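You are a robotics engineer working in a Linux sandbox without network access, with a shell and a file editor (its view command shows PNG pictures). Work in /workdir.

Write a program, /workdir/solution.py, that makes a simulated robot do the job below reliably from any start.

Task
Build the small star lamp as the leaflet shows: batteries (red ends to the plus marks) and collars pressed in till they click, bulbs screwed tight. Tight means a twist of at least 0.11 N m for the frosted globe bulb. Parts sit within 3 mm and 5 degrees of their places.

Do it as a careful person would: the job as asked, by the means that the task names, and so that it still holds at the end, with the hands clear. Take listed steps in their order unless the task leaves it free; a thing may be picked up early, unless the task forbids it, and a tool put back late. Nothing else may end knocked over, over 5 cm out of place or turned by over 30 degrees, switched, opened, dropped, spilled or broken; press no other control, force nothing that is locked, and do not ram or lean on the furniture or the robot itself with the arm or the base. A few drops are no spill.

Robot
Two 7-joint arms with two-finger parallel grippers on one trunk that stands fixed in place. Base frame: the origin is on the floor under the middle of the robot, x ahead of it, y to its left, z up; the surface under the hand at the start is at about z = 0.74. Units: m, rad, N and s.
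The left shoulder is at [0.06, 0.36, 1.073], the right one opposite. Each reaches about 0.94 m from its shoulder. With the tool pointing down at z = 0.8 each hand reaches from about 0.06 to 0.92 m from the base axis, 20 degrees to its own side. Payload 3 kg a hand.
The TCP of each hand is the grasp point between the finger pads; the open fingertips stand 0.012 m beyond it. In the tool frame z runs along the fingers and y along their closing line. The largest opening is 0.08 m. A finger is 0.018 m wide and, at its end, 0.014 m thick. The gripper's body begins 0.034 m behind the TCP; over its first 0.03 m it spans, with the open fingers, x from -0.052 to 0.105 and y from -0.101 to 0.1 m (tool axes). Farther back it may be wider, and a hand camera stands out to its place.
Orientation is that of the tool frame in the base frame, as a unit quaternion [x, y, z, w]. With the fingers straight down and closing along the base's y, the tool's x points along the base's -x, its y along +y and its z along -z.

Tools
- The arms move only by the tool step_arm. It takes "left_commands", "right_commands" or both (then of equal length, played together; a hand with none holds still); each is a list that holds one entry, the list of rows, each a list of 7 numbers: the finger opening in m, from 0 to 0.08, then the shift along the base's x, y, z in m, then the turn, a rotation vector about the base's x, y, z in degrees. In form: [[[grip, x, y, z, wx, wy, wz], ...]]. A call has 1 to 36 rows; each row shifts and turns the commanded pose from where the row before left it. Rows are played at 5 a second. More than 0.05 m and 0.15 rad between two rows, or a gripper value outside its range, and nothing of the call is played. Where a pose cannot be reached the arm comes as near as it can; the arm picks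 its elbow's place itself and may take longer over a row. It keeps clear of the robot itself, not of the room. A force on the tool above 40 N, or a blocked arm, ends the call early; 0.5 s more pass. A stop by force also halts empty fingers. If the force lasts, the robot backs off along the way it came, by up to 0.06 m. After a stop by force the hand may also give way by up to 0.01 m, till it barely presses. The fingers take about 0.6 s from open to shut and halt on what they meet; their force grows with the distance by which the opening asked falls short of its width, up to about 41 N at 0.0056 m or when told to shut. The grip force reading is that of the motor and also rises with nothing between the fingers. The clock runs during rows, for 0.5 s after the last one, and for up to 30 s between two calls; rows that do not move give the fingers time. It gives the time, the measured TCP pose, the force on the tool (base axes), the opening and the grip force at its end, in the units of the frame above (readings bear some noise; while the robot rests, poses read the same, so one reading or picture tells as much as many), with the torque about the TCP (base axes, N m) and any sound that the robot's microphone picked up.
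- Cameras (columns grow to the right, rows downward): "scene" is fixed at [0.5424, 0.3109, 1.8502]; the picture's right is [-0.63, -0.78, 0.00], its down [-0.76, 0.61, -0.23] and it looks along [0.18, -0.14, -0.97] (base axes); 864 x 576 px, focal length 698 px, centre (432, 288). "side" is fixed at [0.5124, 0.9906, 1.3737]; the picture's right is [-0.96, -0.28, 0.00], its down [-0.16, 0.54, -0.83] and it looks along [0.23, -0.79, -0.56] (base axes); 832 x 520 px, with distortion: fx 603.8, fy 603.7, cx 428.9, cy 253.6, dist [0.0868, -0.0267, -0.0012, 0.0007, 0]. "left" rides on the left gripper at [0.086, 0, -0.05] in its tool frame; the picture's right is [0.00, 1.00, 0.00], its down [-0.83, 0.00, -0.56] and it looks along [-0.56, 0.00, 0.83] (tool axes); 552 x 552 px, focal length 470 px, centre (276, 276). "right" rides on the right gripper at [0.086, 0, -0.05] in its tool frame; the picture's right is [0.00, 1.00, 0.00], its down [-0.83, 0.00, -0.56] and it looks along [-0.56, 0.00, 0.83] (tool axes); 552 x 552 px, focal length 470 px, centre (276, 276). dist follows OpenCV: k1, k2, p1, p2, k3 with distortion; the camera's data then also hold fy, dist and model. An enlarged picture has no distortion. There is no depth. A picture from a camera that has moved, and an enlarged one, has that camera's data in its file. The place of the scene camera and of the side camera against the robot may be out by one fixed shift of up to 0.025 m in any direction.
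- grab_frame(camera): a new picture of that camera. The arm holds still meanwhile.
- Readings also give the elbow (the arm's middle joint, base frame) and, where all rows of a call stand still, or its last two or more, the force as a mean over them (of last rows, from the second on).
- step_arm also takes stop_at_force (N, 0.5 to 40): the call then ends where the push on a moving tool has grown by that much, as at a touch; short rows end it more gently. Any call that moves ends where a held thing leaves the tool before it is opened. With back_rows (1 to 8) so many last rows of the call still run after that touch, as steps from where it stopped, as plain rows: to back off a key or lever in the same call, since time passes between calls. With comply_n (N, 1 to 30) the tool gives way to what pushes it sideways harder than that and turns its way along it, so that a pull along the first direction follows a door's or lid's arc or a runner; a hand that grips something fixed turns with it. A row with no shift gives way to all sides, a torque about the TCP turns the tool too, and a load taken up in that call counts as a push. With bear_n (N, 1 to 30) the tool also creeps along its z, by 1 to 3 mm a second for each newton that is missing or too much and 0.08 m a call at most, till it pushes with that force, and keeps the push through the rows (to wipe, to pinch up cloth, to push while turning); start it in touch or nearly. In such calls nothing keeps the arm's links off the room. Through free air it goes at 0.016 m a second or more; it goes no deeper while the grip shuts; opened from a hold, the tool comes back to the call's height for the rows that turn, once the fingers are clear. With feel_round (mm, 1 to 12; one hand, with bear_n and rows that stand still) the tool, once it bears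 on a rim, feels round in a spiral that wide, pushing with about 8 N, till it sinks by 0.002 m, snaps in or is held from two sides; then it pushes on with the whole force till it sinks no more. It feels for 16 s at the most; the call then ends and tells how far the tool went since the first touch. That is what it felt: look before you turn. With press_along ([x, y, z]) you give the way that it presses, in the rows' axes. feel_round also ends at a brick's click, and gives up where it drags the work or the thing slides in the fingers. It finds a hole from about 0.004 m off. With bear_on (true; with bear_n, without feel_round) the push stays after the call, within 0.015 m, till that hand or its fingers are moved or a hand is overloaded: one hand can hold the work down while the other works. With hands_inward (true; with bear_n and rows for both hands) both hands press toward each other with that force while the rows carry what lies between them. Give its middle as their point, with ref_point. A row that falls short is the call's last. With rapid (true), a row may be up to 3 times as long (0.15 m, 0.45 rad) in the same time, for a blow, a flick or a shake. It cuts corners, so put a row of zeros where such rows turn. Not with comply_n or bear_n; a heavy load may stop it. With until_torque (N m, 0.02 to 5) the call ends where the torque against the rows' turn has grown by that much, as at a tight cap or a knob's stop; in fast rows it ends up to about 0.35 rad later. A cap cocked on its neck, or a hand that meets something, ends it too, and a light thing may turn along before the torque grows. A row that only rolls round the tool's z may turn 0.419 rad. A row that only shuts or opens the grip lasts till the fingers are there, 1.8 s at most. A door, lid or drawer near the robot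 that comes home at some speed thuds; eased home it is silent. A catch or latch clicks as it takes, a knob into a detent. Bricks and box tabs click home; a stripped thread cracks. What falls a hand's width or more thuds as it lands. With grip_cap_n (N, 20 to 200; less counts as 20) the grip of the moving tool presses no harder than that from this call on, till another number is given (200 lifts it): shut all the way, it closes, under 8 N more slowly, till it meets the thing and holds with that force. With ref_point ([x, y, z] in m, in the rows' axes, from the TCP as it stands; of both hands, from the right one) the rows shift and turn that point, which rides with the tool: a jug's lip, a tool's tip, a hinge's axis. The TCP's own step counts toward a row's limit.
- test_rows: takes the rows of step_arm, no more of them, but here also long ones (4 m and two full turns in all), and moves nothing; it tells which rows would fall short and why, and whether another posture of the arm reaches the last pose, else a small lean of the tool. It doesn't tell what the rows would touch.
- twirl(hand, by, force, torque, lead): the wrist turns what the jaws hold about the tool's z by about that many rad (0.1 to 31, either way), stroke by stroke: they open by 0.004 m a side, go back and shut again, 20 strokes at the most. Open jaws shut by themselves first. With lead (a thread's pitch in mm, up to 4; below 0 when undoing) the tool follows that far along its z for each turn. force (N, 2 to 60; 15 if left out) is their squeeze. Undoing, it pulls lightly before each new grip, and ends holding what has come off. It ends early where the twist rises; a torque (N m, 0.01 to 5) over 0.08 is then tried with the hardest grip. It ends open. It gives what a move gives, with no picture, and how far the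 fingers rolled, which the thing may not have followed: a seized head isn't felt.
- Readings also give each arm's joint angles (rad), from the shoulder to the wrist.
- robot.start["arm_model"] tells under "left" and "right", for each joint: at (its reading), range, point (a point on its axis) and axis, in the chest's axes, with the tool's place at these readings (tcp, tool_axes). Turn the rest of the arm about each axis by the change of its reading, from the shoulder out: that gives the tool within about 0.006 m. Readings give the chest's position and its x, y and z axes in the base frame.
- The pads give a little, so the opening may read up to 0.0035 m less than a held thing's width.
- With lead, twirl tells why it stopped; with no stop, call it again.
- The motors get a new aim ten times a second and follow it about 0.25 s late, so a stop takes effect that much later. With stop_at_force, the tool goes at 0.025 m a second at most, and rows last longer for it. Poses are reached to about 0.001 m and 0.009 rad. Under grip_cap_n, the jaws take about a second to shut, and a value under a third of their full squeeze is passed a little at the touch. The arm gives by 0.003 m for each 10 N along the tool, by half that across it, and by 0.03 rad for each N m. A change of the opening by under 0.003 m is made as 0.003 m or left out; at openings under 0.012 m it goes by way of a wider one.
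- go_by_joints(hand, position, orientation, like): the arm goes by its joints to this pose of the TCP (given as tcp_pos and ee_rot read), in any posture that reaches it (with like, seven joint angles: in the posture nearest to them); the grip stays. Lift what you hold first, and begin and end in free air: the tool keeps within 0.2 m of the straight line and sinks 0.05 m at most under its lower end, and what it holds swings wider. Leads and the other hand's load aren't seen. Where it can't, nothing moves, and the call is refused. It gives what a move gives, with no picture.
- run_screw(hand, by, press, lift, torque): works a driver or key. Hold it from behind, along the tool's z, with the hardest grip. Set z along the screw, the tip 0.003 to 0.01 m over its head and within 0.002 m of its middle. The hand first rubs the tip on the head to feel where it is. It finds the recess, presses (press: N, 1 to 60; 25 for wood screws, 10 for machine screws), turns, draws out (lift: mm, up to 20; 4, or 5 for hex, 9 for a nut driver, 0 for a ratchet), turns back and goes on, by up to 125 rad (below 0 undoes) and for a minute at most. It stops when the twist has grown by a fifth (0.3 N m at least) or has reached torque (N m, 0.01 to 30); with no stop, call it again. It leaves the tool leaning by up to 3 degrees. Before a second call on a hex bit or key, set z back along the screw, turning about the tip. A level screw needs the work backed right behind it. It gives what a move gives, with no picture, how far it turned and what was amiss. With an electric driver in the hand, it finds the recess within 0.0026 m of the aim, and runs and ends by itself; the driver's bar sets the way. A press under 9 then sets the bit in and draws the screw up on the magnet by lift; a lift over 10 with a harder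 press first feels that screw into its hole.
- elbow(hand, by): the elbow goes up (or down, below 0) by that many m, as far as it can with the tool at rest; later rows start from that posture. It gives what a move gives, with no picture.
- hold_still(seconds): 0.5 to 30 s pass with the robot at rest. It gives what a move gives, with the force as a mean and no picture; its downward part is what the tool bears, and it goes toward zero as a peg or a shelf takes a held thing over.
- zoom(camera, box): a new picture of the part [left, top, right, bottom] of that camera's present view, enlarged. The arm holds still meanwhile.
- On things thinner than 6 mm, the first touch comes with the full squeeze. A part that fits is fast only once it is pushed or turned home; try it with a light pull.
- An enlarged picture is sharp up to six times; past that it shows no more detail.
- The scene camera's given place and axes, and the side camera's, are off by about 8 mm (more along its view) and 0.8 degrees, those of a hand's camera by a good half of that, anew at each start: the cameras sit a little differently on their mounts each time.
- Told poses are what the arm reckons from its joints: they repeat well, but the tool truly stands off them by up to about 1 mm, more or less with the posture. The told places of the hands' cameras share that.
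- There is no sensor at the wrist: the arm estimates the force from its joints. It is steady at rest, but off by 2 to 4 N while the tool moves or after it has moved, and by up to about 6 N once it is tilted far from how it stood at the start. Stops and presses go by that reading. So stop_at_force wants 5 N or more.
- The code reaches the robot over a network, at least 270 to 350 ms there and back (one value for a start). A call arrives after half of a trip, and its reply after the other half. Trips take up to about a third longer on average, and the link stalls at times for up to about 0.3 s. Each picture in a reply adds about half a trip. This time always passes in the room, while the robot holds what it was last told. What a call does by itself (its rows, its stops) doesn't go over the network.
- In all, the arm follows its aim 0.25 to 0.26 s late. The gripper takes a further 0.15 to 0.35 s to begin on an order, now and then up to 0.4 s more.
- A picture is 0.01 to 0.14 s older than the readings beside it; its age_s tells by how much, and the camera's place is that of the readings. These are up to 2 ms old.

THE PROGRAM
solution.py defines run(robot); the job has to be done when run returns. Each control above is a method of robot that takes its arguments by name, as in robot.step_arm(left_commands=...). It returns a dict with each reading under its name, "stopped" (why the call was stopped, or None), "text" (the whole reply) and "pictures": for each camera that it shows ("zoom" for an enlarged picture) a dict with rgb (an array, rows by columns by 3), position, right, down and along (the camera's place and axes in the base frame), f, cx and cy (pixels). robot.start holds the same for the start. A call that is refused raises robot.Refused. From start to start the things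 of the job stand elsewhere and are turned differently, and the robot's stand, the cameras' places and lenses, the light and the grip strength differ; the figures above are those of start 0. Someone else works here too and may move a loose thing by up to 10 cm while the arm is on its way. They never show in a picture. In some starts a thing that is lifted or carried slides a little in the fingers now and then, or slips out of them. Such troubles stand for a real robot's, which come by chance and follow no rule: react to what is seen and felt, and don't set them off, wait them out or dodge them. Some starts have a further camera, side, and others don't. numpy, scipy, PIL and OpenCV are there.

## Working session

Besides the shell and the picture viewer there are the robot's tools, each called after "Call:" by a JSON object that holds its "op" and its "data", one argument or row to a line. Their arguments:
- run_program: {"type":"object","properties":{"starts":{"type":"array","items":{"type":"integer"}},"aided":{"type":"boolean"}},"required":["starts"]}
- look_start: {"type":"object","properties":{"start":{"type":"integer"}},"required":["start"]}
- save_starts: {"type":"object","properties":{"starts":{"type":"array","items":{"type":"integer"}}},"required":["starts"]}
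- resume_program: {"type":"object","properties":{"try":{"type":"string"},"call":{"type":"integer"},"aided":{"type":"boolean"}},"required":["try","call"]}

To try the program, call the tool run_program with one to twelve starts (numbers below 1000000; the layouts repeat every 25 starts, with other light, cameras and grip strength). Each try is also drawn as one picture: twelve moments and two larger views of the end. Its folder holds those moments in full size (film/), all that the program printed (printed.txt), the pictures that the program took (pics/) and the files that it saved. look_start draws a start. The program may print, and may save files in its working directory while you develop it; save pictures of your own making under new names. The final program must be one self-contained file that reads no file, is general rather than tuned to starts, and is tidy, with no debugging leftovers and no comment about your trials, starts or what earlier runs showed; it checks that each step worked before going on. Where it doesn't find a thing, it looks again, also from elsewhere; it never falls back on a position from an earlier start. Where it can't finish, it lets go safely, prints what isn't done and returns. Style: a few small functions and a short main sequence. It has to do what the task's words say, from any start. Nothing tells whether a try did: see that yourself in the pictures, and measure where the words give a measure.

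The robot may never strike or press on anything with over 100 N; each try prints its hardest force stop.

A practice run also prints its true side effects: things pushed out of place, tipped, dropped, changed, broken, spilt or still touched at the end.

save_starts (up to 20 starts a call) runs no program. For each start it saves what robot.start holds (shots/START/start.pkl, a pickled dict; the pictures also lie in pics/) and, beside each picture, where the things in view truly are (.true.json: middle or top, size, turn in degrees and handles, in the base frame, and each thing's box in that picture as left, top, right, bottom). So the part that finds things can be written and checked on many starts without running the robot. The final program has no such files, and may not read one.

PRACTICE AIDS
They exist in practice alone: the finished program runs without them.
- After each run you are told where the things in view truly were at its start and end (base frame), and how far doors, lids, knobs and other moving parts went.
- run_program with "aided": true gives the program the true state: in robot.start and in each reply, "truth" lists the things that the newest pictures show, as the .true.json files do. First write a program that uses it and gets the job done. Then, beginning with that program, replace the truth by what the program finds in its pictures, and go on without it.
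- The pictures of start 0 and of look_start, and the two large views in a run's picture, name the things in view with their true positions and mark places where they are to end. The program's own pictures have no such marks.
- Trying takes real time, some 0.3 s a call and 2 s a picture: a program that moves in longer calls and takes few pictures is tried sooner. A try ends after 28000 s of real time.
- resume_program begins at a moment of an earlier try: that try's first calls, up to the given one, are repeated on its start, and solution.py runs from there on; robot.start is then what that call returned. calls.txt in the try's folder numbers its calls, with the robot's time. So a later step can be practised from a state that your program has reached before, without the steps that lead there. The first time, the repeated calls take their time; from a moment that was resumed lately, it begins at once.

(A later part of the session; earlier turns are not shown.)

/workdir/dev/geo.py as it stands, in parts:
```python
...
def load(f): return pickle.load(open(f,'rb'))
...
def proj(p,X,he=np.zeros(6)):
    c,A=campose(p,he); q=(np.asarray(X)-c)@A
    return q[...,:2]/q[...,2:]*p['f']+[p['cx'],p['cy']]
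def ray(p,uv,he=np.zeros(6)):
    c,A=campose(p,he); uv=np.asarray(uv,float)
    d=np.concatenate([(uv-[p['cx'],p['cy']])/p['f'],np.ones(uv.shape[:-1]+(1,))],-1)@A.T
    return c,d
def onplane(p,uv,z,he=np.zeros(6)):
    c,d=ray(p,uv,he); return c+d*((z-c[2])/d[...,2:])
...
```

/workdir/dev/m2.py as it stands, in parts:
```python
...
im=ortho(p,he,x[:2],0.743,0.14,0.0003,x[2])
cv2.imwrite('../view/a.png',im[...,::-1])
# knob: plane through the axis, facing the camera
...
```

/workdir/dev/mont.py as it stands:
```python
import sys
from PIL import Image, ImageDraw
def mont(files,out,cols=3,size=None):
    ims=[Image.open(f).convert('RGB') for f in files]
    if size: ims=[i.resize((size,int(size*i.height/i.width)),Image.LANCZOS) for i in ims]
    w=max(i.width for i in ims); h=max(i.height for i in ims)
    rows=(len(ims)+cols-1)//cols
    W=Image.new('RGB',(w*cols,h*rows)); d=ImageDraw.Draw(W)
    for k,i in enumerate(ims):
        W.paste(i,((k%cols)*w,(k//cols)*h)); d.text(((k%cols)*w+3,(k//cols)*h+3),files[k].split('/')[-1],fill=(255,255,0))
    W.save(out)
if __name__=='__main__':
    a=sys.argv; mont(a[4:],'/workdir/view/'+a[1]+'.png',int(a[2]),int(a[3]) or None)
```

View /workdir/view/a.png

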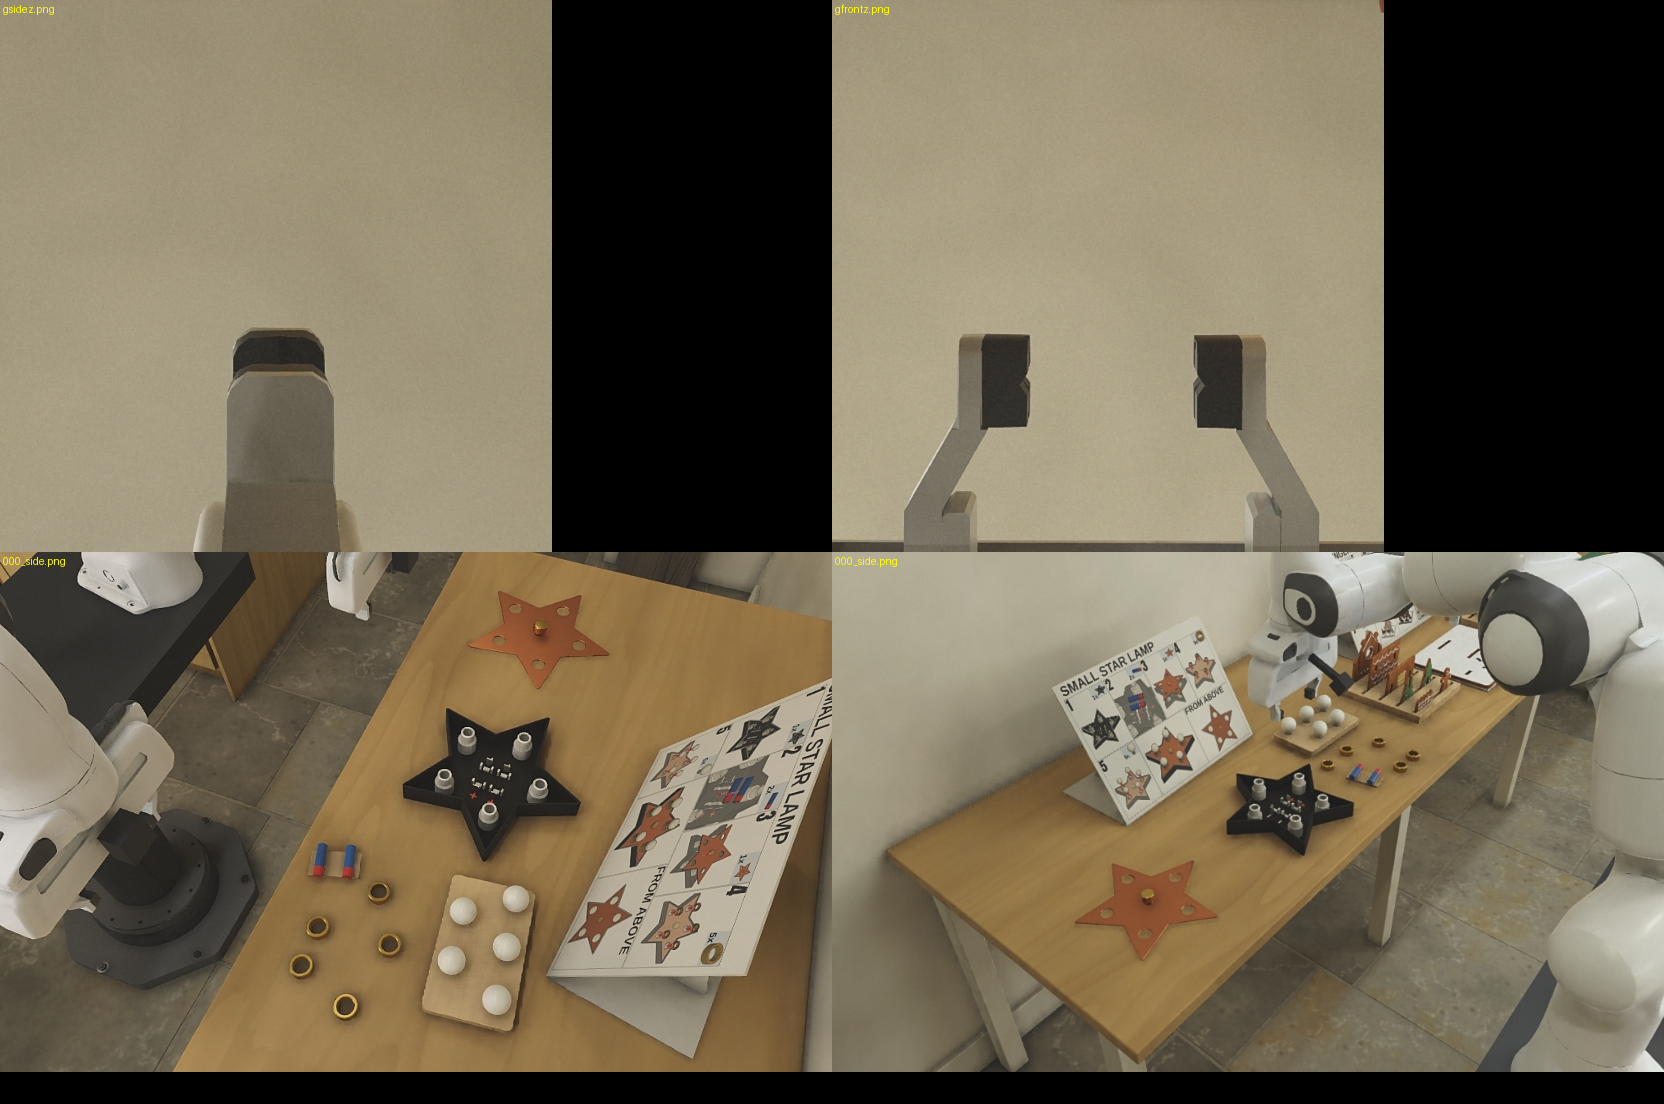

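```bash
cd /workdir/dev; python3 - <<'E'
from geo import *
import json
d=load('../shots/6/start.pkl'); p=d['pictures']['side']; print({k:v for k,v in p.items() if k!='rgb'})
def und(p,uv):
    K=np.array([[p['f'],0,p['cx']],[0,p.get('fy',p['f']),p['cy']],[0,0,1]])
    q=cv2.undistortPoints(np.array([[uv]],float),K,np.array(p.get('dist',[0]*5),float))[0,0]
    return q*p['f']+[p['cx'],p['cy']]
a=onplane(p,und(p,(547,423)),0.74); b=onplane(p,und(p,(661,198)),0.74); r=onplane(p,und(p,(693,506)),0.74); print(a,b,r)
u=(b-a)/np.linalg.norm(b-a); c,dd=ray(p,und(p,(745,423))); t=((a-c)@u)/(dd@u); top=c+t*dd; print(top, np.degrees(np.arctan2(np.hypot(*(top-a)[:2]),top[2]-0.74)))
print('bulb',onplane(p,und(p,(516,346)),0.7825),onplane(p,und(p,(496,447)),0.7825))
# nearest leaflet pixel to the far bulbs in each layout (left camera + right camera), white paper on table plane
E
cd /workdir; python3 dev/mont.py a 2 0 runs/005_start0/gside.png runs/005_start0/gfront.png
```

```text
{'position': array([ 0.8852, -0.4053,  1.6065]), 'right': array([0.9297, 0.3683, 0.    ]), 'down': array([ 0.3142, -0.7931, -0.5217]), 'along': array([-0.1921,  0.485 , -0.8531]), 'f': 660.2, 'cx': 428.9, 'cy': 253.6, 'fy': 660.0, 'dist': array([ 0.0868, -0.0267, -0.0012,  0.0007,  0.    ]), 'model': 'radial', 'age_s': 0.031}
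[ 0.93168697 -0.09924051  0.74      ] [0.9973947 0.3212733 0.74     ] [ 1.1239863 -0.1307497  0.74     ]
[ 1.08368046 -0.12299038  0.99989188] 30.622567577841867
bulb [ 0.86206804 -0.0291224   0.7825    ] [ 0.87948694 -0.1663838   0.7825    ]
```

View /workdir/view/a.png

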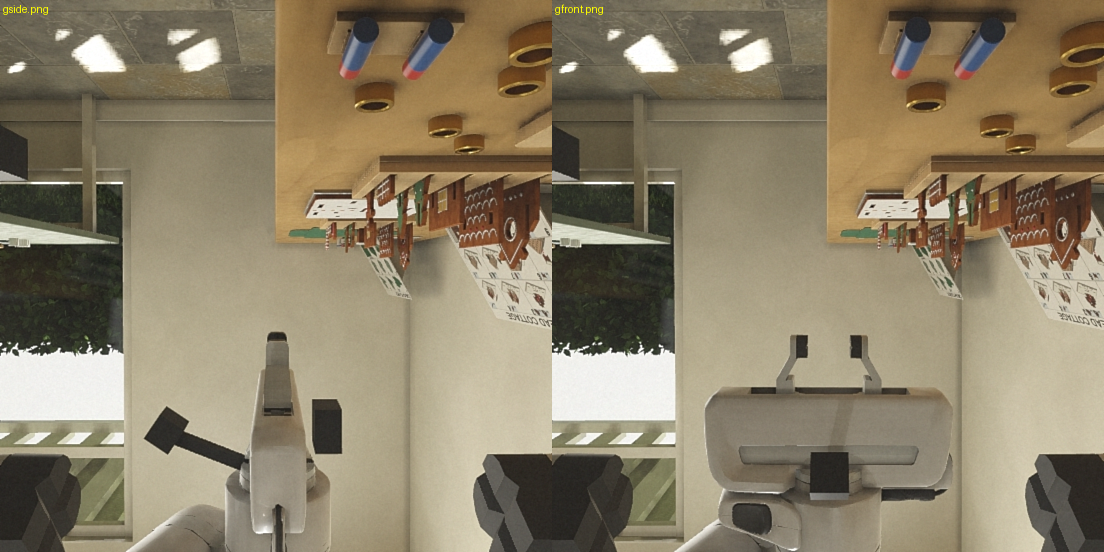

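```bash
cd /workdir/dev; cat > cs.py <<'E'
from geo import *
import json
def px(p,X):
    uv=proj(p,np.array(X,float)); u,v=np.round(uv-0.5).astype(int)
    if not(3<u<548 and 3<v<400): return None
    return p['rgb'][v-1:v+2,u-1:u+2].reshape(-1,3).mean(0)
def ch(c): return None if c is None else (round(np.log(c[0]/c[1]),2),round(np.log(c[1]/c[2]),2),int(c[1]))
zs=set()
for s in range(25):
    d=load(f'../shots/{s}/start.pkl'); row=[]
    for k in('left','right'):
        p=d['pictures'][k]; T=json.load(open(f'../shots/{s}/pics/000_{k}.true.json'))['things']
        g=np.stack(np.meshgrid(np.linspace(.6,.9,30),np.linspace(-.3,.5,60),[0.74]),-1).reshape(-1,3); uv=proj(p,g); ok=(uv>0).all(1)&(uv<551).all(1); c=p['rgb'][uv[ok,1].astype(int),uv[ok,0].astype(int)].astype(float)
        c=c[c[:,1]>0.6*np.percentile(c[:,1],70)]; tab=np.median(c,0); row.append(('T',ch(tab)))
        for t in T:
            if t['name'].startswith(('black','brass')): zs.add(t['foot_top_z'][0])
        def rel(c): 
            return None if c is None else (round(np.log(c[0]/c[1]*tab[1]/tab[0]),2),round(np.log(c[1]/c[2]*tab[2]/tab[1]),2),round(c[1]/tab[1],2))
        if k=='left':
            for t in T:
                if 'pan' in t['name']: row.append(('pan',rel(px(p,np.array(t['centre'])+[-0.055,0.0,0]))))
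                if 'face' in t['name']: row.append(('face',rel(px(p,np.array(t['centre'])+[-0.03,-0.04,-0.01]))))
        else:
            for nm,dz in(('globe',0.01),('blue b',0.0)):
                cs=[rel(px(p,np.array(t['centre'])+[0,0.008*(nm!='globe'),dz])) for t in T if nm in t['name']]; cs=[c for c in cs if c]
                row.append((nm,cs[:1]))
    print(s,str(row).replace('np.float64','').replace('(','').replace(')','').replace("'",''))
print(zs)
E
python3 cs.py
```

```text
0 [T, 0.24, 0.52, 136, pan, -0.2, -0.44, 0.34, face, 0.33, 0.02, 0.63, T, 0.21, 0.49, 129, globe, [-0.21, -0.43, 1.81], blue b, [-0.6, -0.91, 0.68]]
1 [T, 0.24, 0.53, 110, pan, -0.17, -0.45, 0.32, face, 0.34, 0.06, 0.63, T, 0.21, 0.49, 130, globe, [-0.19, -0.39, 1.61], blue b, [-0.08, -0.28, 0.96]]
2 [T, 0.24, 0.49, 134, pan, -0.18, -0.46, 0.34, face, 0.33, -0.0, 0.64, T, 0.27, 0.48, 108, globe, [-0.21, -0.4, 1.7], blue b, [-0.33, -0.75, 0.56]]
3 [T, 0.21, 0.5, 122, pan, -0.19, -0.42, 0.33, face, None, T, 0.26, 0.53, 117, globe, [-0.21, -0.42, 1.71], blue b, []]
4 [T, 0.21, 0.45, 126, pan, -0.19, -0.41, 0.33, face, 0.34, 0.02, 0.6, T, 0.23, 0.49, 129, globe, [], blue b, [-0.64, -0.93, 0.66]]
5 [T, 0.26, 0.54, 111, pan, -0.17, -0.44, 0.35, face, 0.33, 0.02, 0.66, T, 0.32, 0.56, 112, globe, [], blue b, []]
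6 [T, 0.25, 0.54, 113, pan, -0.17, -0.44, 0.3, face, 0.32, 0.02, 0.66, T, 0.23, 0.53, 117, globe, [], blue b, [-0.58, -0.92, 0.61]]
7 [T, 0.19, 0.49, 122, pan, -0.17, -0.44, 0.32, face, 0.33, 0.03, 0.62, T, 0.25, 0.49, 156, globe, [-0.24, -0.41, 1.61], blue b, [-0.68, -0.94, 0.7]]
8 [T, 0.26, 0.52, 103, pan, -0.19, -0.46, 0.32, face, 0.33, 0.02, 0.61, T, 0.24, 0.49, 126, globe, [-0.2, -0.37, 1.51], blue b, [-0.59, -0.93, 0.63]]
9 [T, 0.12, 0.45, 133, pan, -0.2, -0.46, 0.32, face, 0.33, -0.03, 0.62, T, 0.22, 0.49, 124, globe, [], blue b, [-0.47, -0.84, 0.64]]
10 [T, 0.26, 0.54, 144, pan, -0.18, -0.44, 0.34, face, 0.33, 0.03, 0.64, T, 0.25, 0.5, 119, globe, [-0.2, -0.41, 1.66], blue b, []]
11 [T, 0.28, 0.54, 108, pan, -0.17, -0.44, 0.32, face, None, T, 0.25, 0.48, 110, globe, [-0.22, -0.41, 1.77], blue b, []]
12 [T, 0.25, 0.54, 118, pan, -0.18, -0.44, 0.37, face, 0.34, 0.0, 0.64, T, 0.23, 0.48, 138, globe, [], blue b, [-0.58, -0.88, 0.74]]
13 [T, 0.24, 0.51, 115, pan, -0.17, -0.43, 0.32, face, 0.34, 0.05, 0.64, T, 0.18, 0.47, 114, globe, [-0.21, -0.42, 1.71], blue b, [-0.64, -0.93, 0.72]]
14 [T, 0.22, 0.47, 115, pan, -0.14, -0.44, 0.3, face, 0.34, 0.09, 0.62, T, 0.21, 0.47, 130, globe, [-0.2, -0.42, 1.66], blue b, []]
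15 [T, 0.25, 0.52, 135, pan, -0.19, -0.41, 0.35, face, 0.31, 0.02, 0.66, T, 0.25, 0.52, 114, globe, [], blue b, [-0.61, -0.91, 0.61]]
16 [T, 0.22, 0.51, 153, pan, -0.19, -0.45, 0.34, face, None, T, 0.23, 0.48, 138, globe, [-0.2, -0.42, 1.73], blue b, [-0.46, -0.82, 0.68]]
17 [T, 0.2, 0.48, 111, pan, -0.19, -0.44, 0.3, face, 0.34, 0.01, 0.64, T, 0.22, 0.48, 113, globe, [-0.2, -0.38, 0.64], blue b, []]
18 [T, 0.22, 0.5, 112, pan, -0.17, -0.46, 0.32, face, 0.35, -0.02, 0.6, T, 0.26, 0.51, 116, globe, [], blue b, []]
19 [T, 0.27, 0.53, 137, pan, -0.2, -0.41, 0.34, face, None, T, 0.19, 0.48, 137, globe, [], blue b, []]
20 [T, 0.21, 0.46, 159, pan, -0.18, -0.45, 0.34, face, None, T, 0.18, 0.46, 139, globe, [], blue b, [-0.64, -0.93, 0.68]]
21 [T, 0.2, 0.48, 134, pan, -0.23, -0.43, 0.33, face, 0.31, 0.03, 0.64, T, 0.19, 0.51, 97, globe, [-0.22, -0.46, 1.81], blue b, []]
22 [T, 0.21, 0.47, 127, pan, -0.2, -0.44, 0.29, face, None, T, 0.22, 0.48, 115, globe, [], blue b, [-0.55, -0.9, 0.66]]
23 [T, 0.18, 0.49, 122, pan, -0.21, -0.45, 0.31, face, 0.33, 0.04, 0.68, T, 0.25, 0.48, 120, globe, [-0.21, -0.43, 1.7], blue b, [-0.62, -0.94, 0.7]]
24 [T, 0.2, 0.49, 108, pan, -0.2, -0.44, 0.34, face, 0.35, 0.02, 0.62, T, 0.17, 0.47, 126, globe, [], blue b, [-0.67, -0.94, 0.72]]
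{0.74}
```

```bash
cd /workdir/dev; cat > fv.py <<'E'
from geo import *
import sys
fs=['../runs/007_start0/c0look.pkl','../runs/007_start0/c0over.pkl','../runs/004_start0/col0.pkl','../runs/007_start0/u0over.pkl']
rows=[]
ims=[load(f)['rgb'] for f in fs]+[load('../shots/11/start.pkl')['pictures']['right']['rgb']]
for im in ims:
    a=cv2.GaussianBlur(im.astype(np.float32),(0,0),0.8); L=np.log(a+4)
    n=lambda x,lo,hi: np.repeat(np.clip((x-lo)/(hi-lo)*255,0,255).astype(np.uint8)[...,None],3,2)
    rows.append(np.hstack([im,n(L[...,0]-L[...,1],0,0.9),n(L[...,1]-L[...,2],0,1.5),n(a[...,2],0,140),n(a[...,1]-a[...,2],0,110)]))
cv2.imwrite('../view/a.png',cv2.resize(np.vstack(rows),None,fx=.7,fy=.7,interpolation=cv2.INTER_AREA)[...,::-1])
E
python3 fv.py
```

```text
(no output)
```

View /workdir/view/a.png

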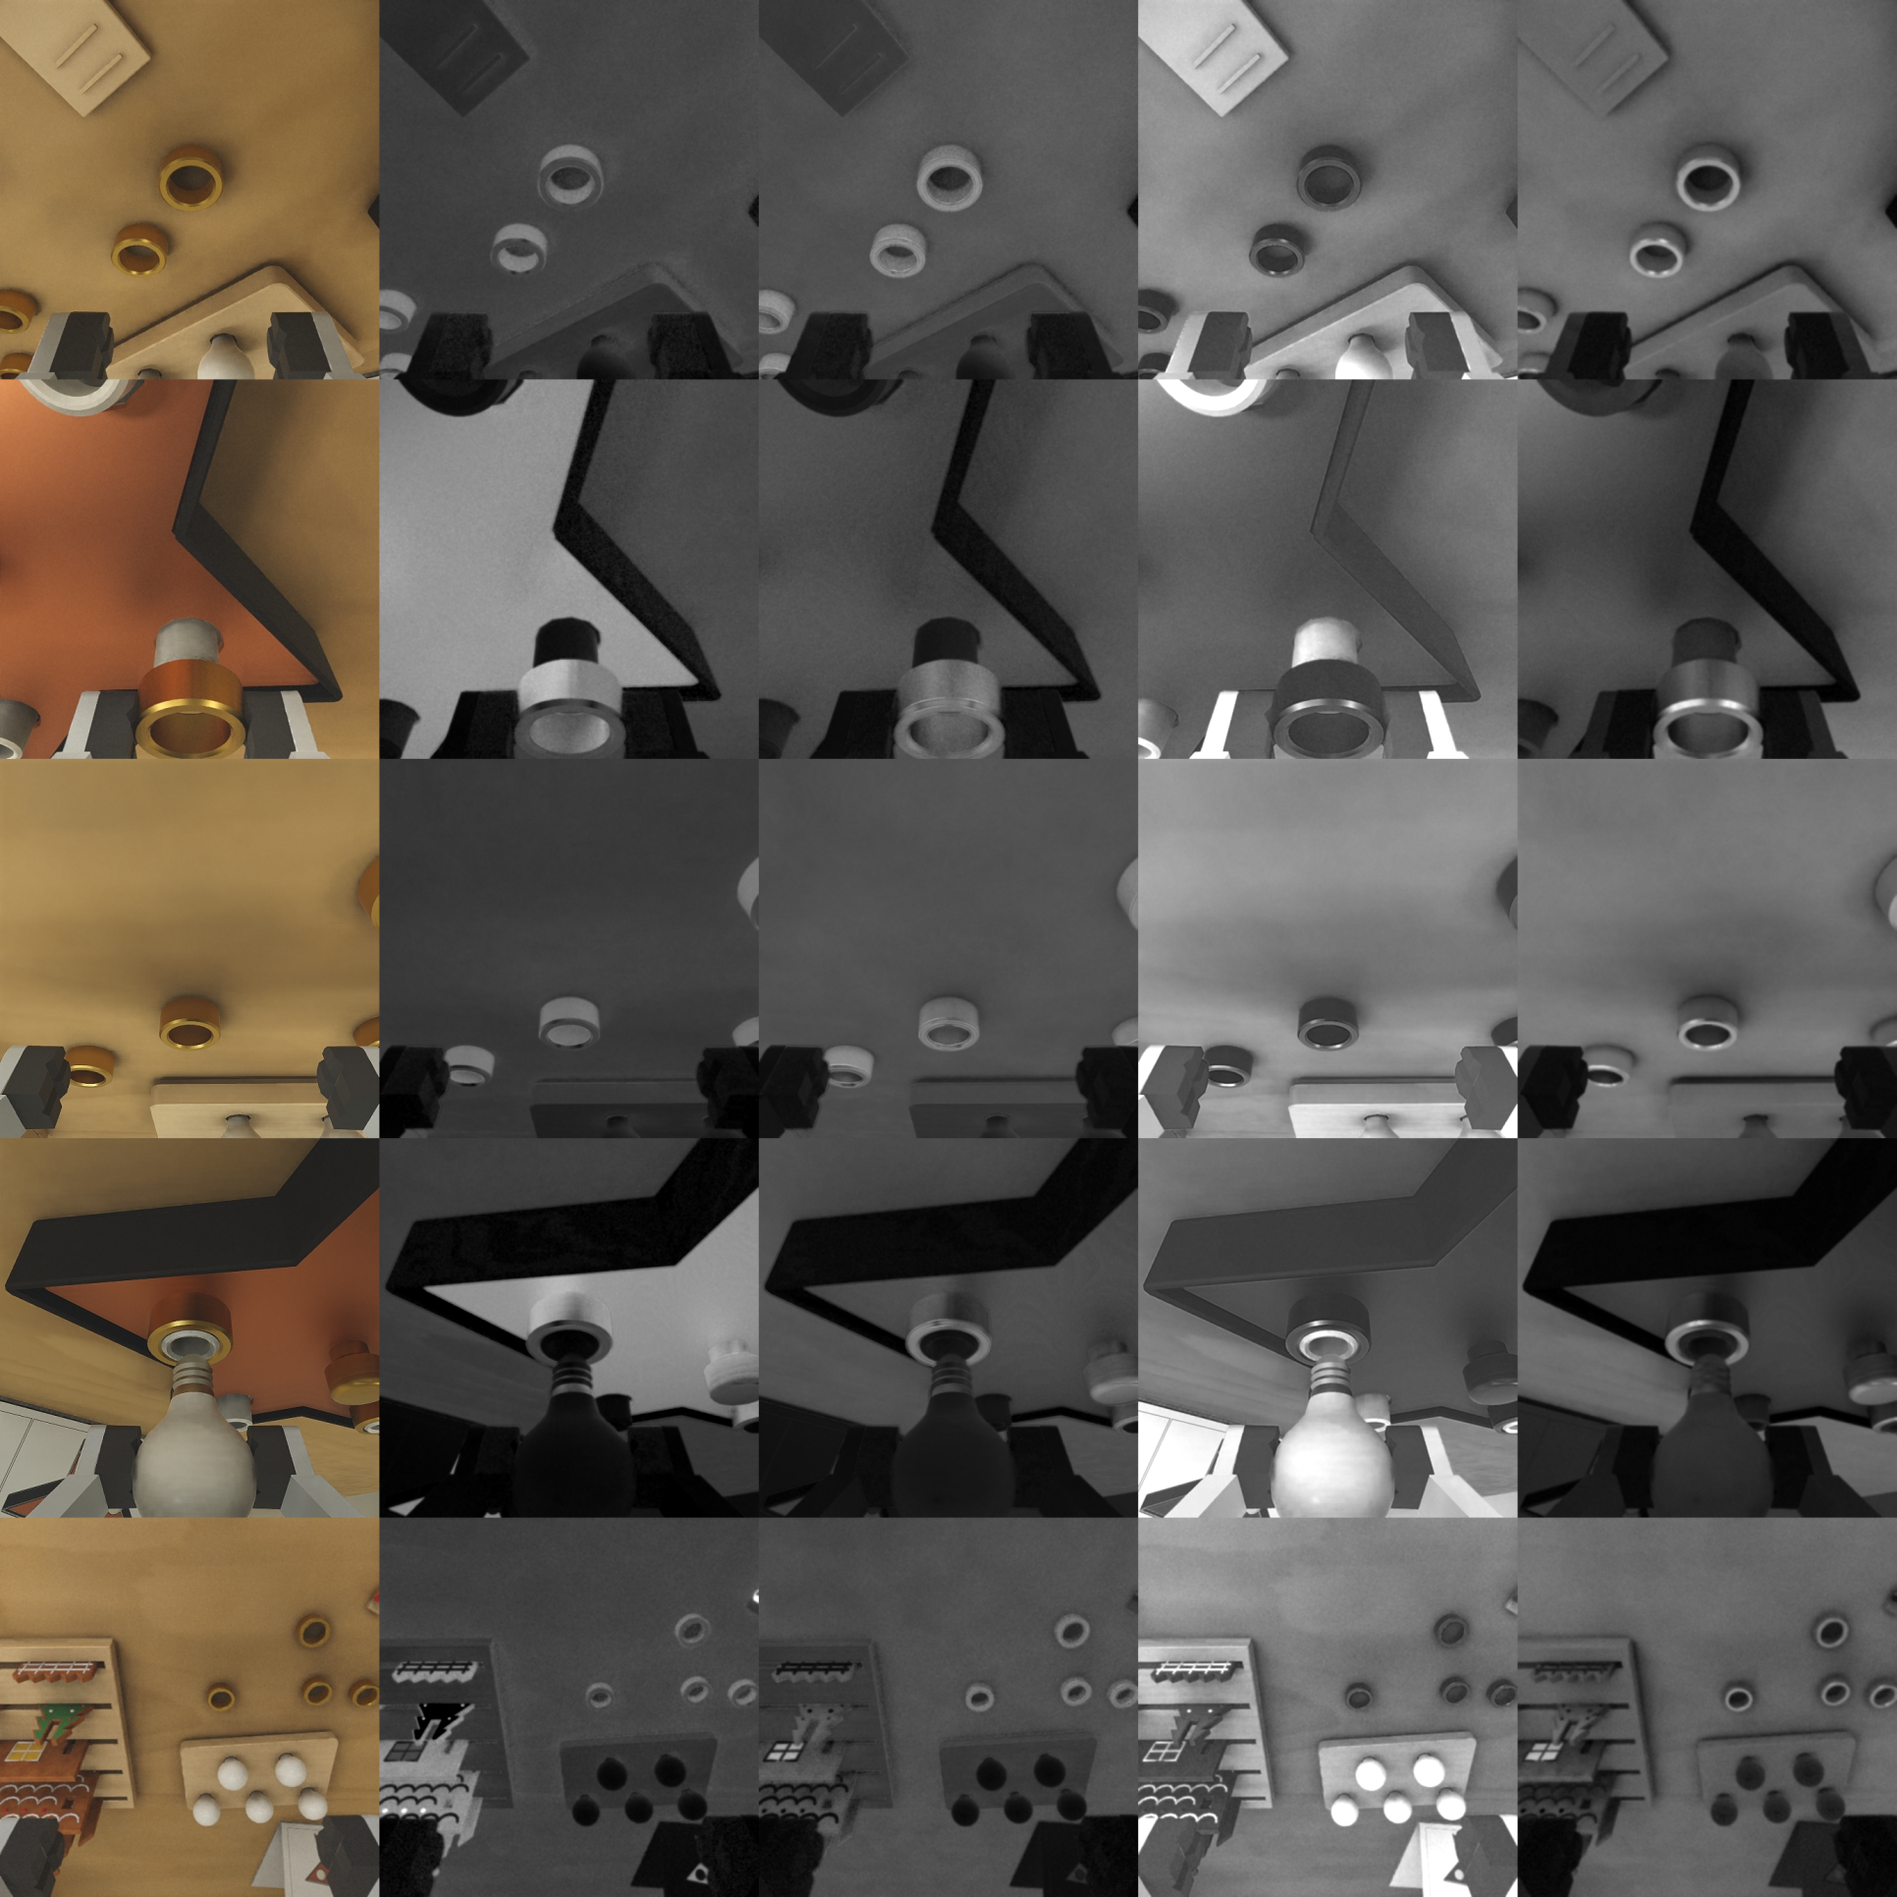

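```bash
cd /workdir/dev; cat > z.py <<'E'
from geo import *
import sys
def crop(f,box,s):
    im=load(f)['rgb'][box[1]:box[3],box[0]:box[2]]
    im=(255*(im/255.)**0.75).astype(np.uint8)
    return cv2.resize(im,None,fx=s,fy=s,interpolation=cv2.INTER_CUBIC)
D='../runs/007_start0/'
a=crop(D+'c0over.pkl',(180,332,400,552),4); b=crop(D+'u0held.pkl',(160,300,412,552),880/252)
c=crop(D+'c0after.pkl',(200,230,350,380),880/150); d=crop('../runs/006_start0/b1over.pkl',(180,332,400,552),4)
cv2.imwrite('../view/a.png',np.vstack([np.hstack([a,b]),np.hstack([c,d])])[...,::-1])
E
python3 z.py; python3 -c "
import numpy as np; print(np.load('x0.npy'))"; ls ../runs/007_start0/pics | head -5; head -20 ../runs/007_start0/calls.txt | cut -c1-200
```

```text
[ 0.76129286  0.14828721 -0.09876513  0.07427039  0.78477627 -0.00099731
 -0.00286269  0.00649439 -0.00440132  0.00328648 -0.00104526  0.01067566
  0.00727442]
156_left.json
156_left.png
164_left.json
164_left.png
171_left.json
1 1.9 s step_arm
2 5.7 s step_arm
3 7.7 s step_arm
4 9.1 s step_arm
5 10.5 s step_arm
6 12.0 s step_arm
7 12.3 s grab_frame
8 13.8 s step_arm
9 15.2 s step_arm
10 15.6 s grab_frame
11 18.4 s step_arm
12 20.1 s step_arm
13 21.6 s step_arm
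14 23.0 s step_arm
15 24.4 s step_arm
16 24.8 s grab_frame
17 26.4 s step_arm
18 27.8 s step_arm
19 29.2 s step_arm
20 30.7 s step_arm
```

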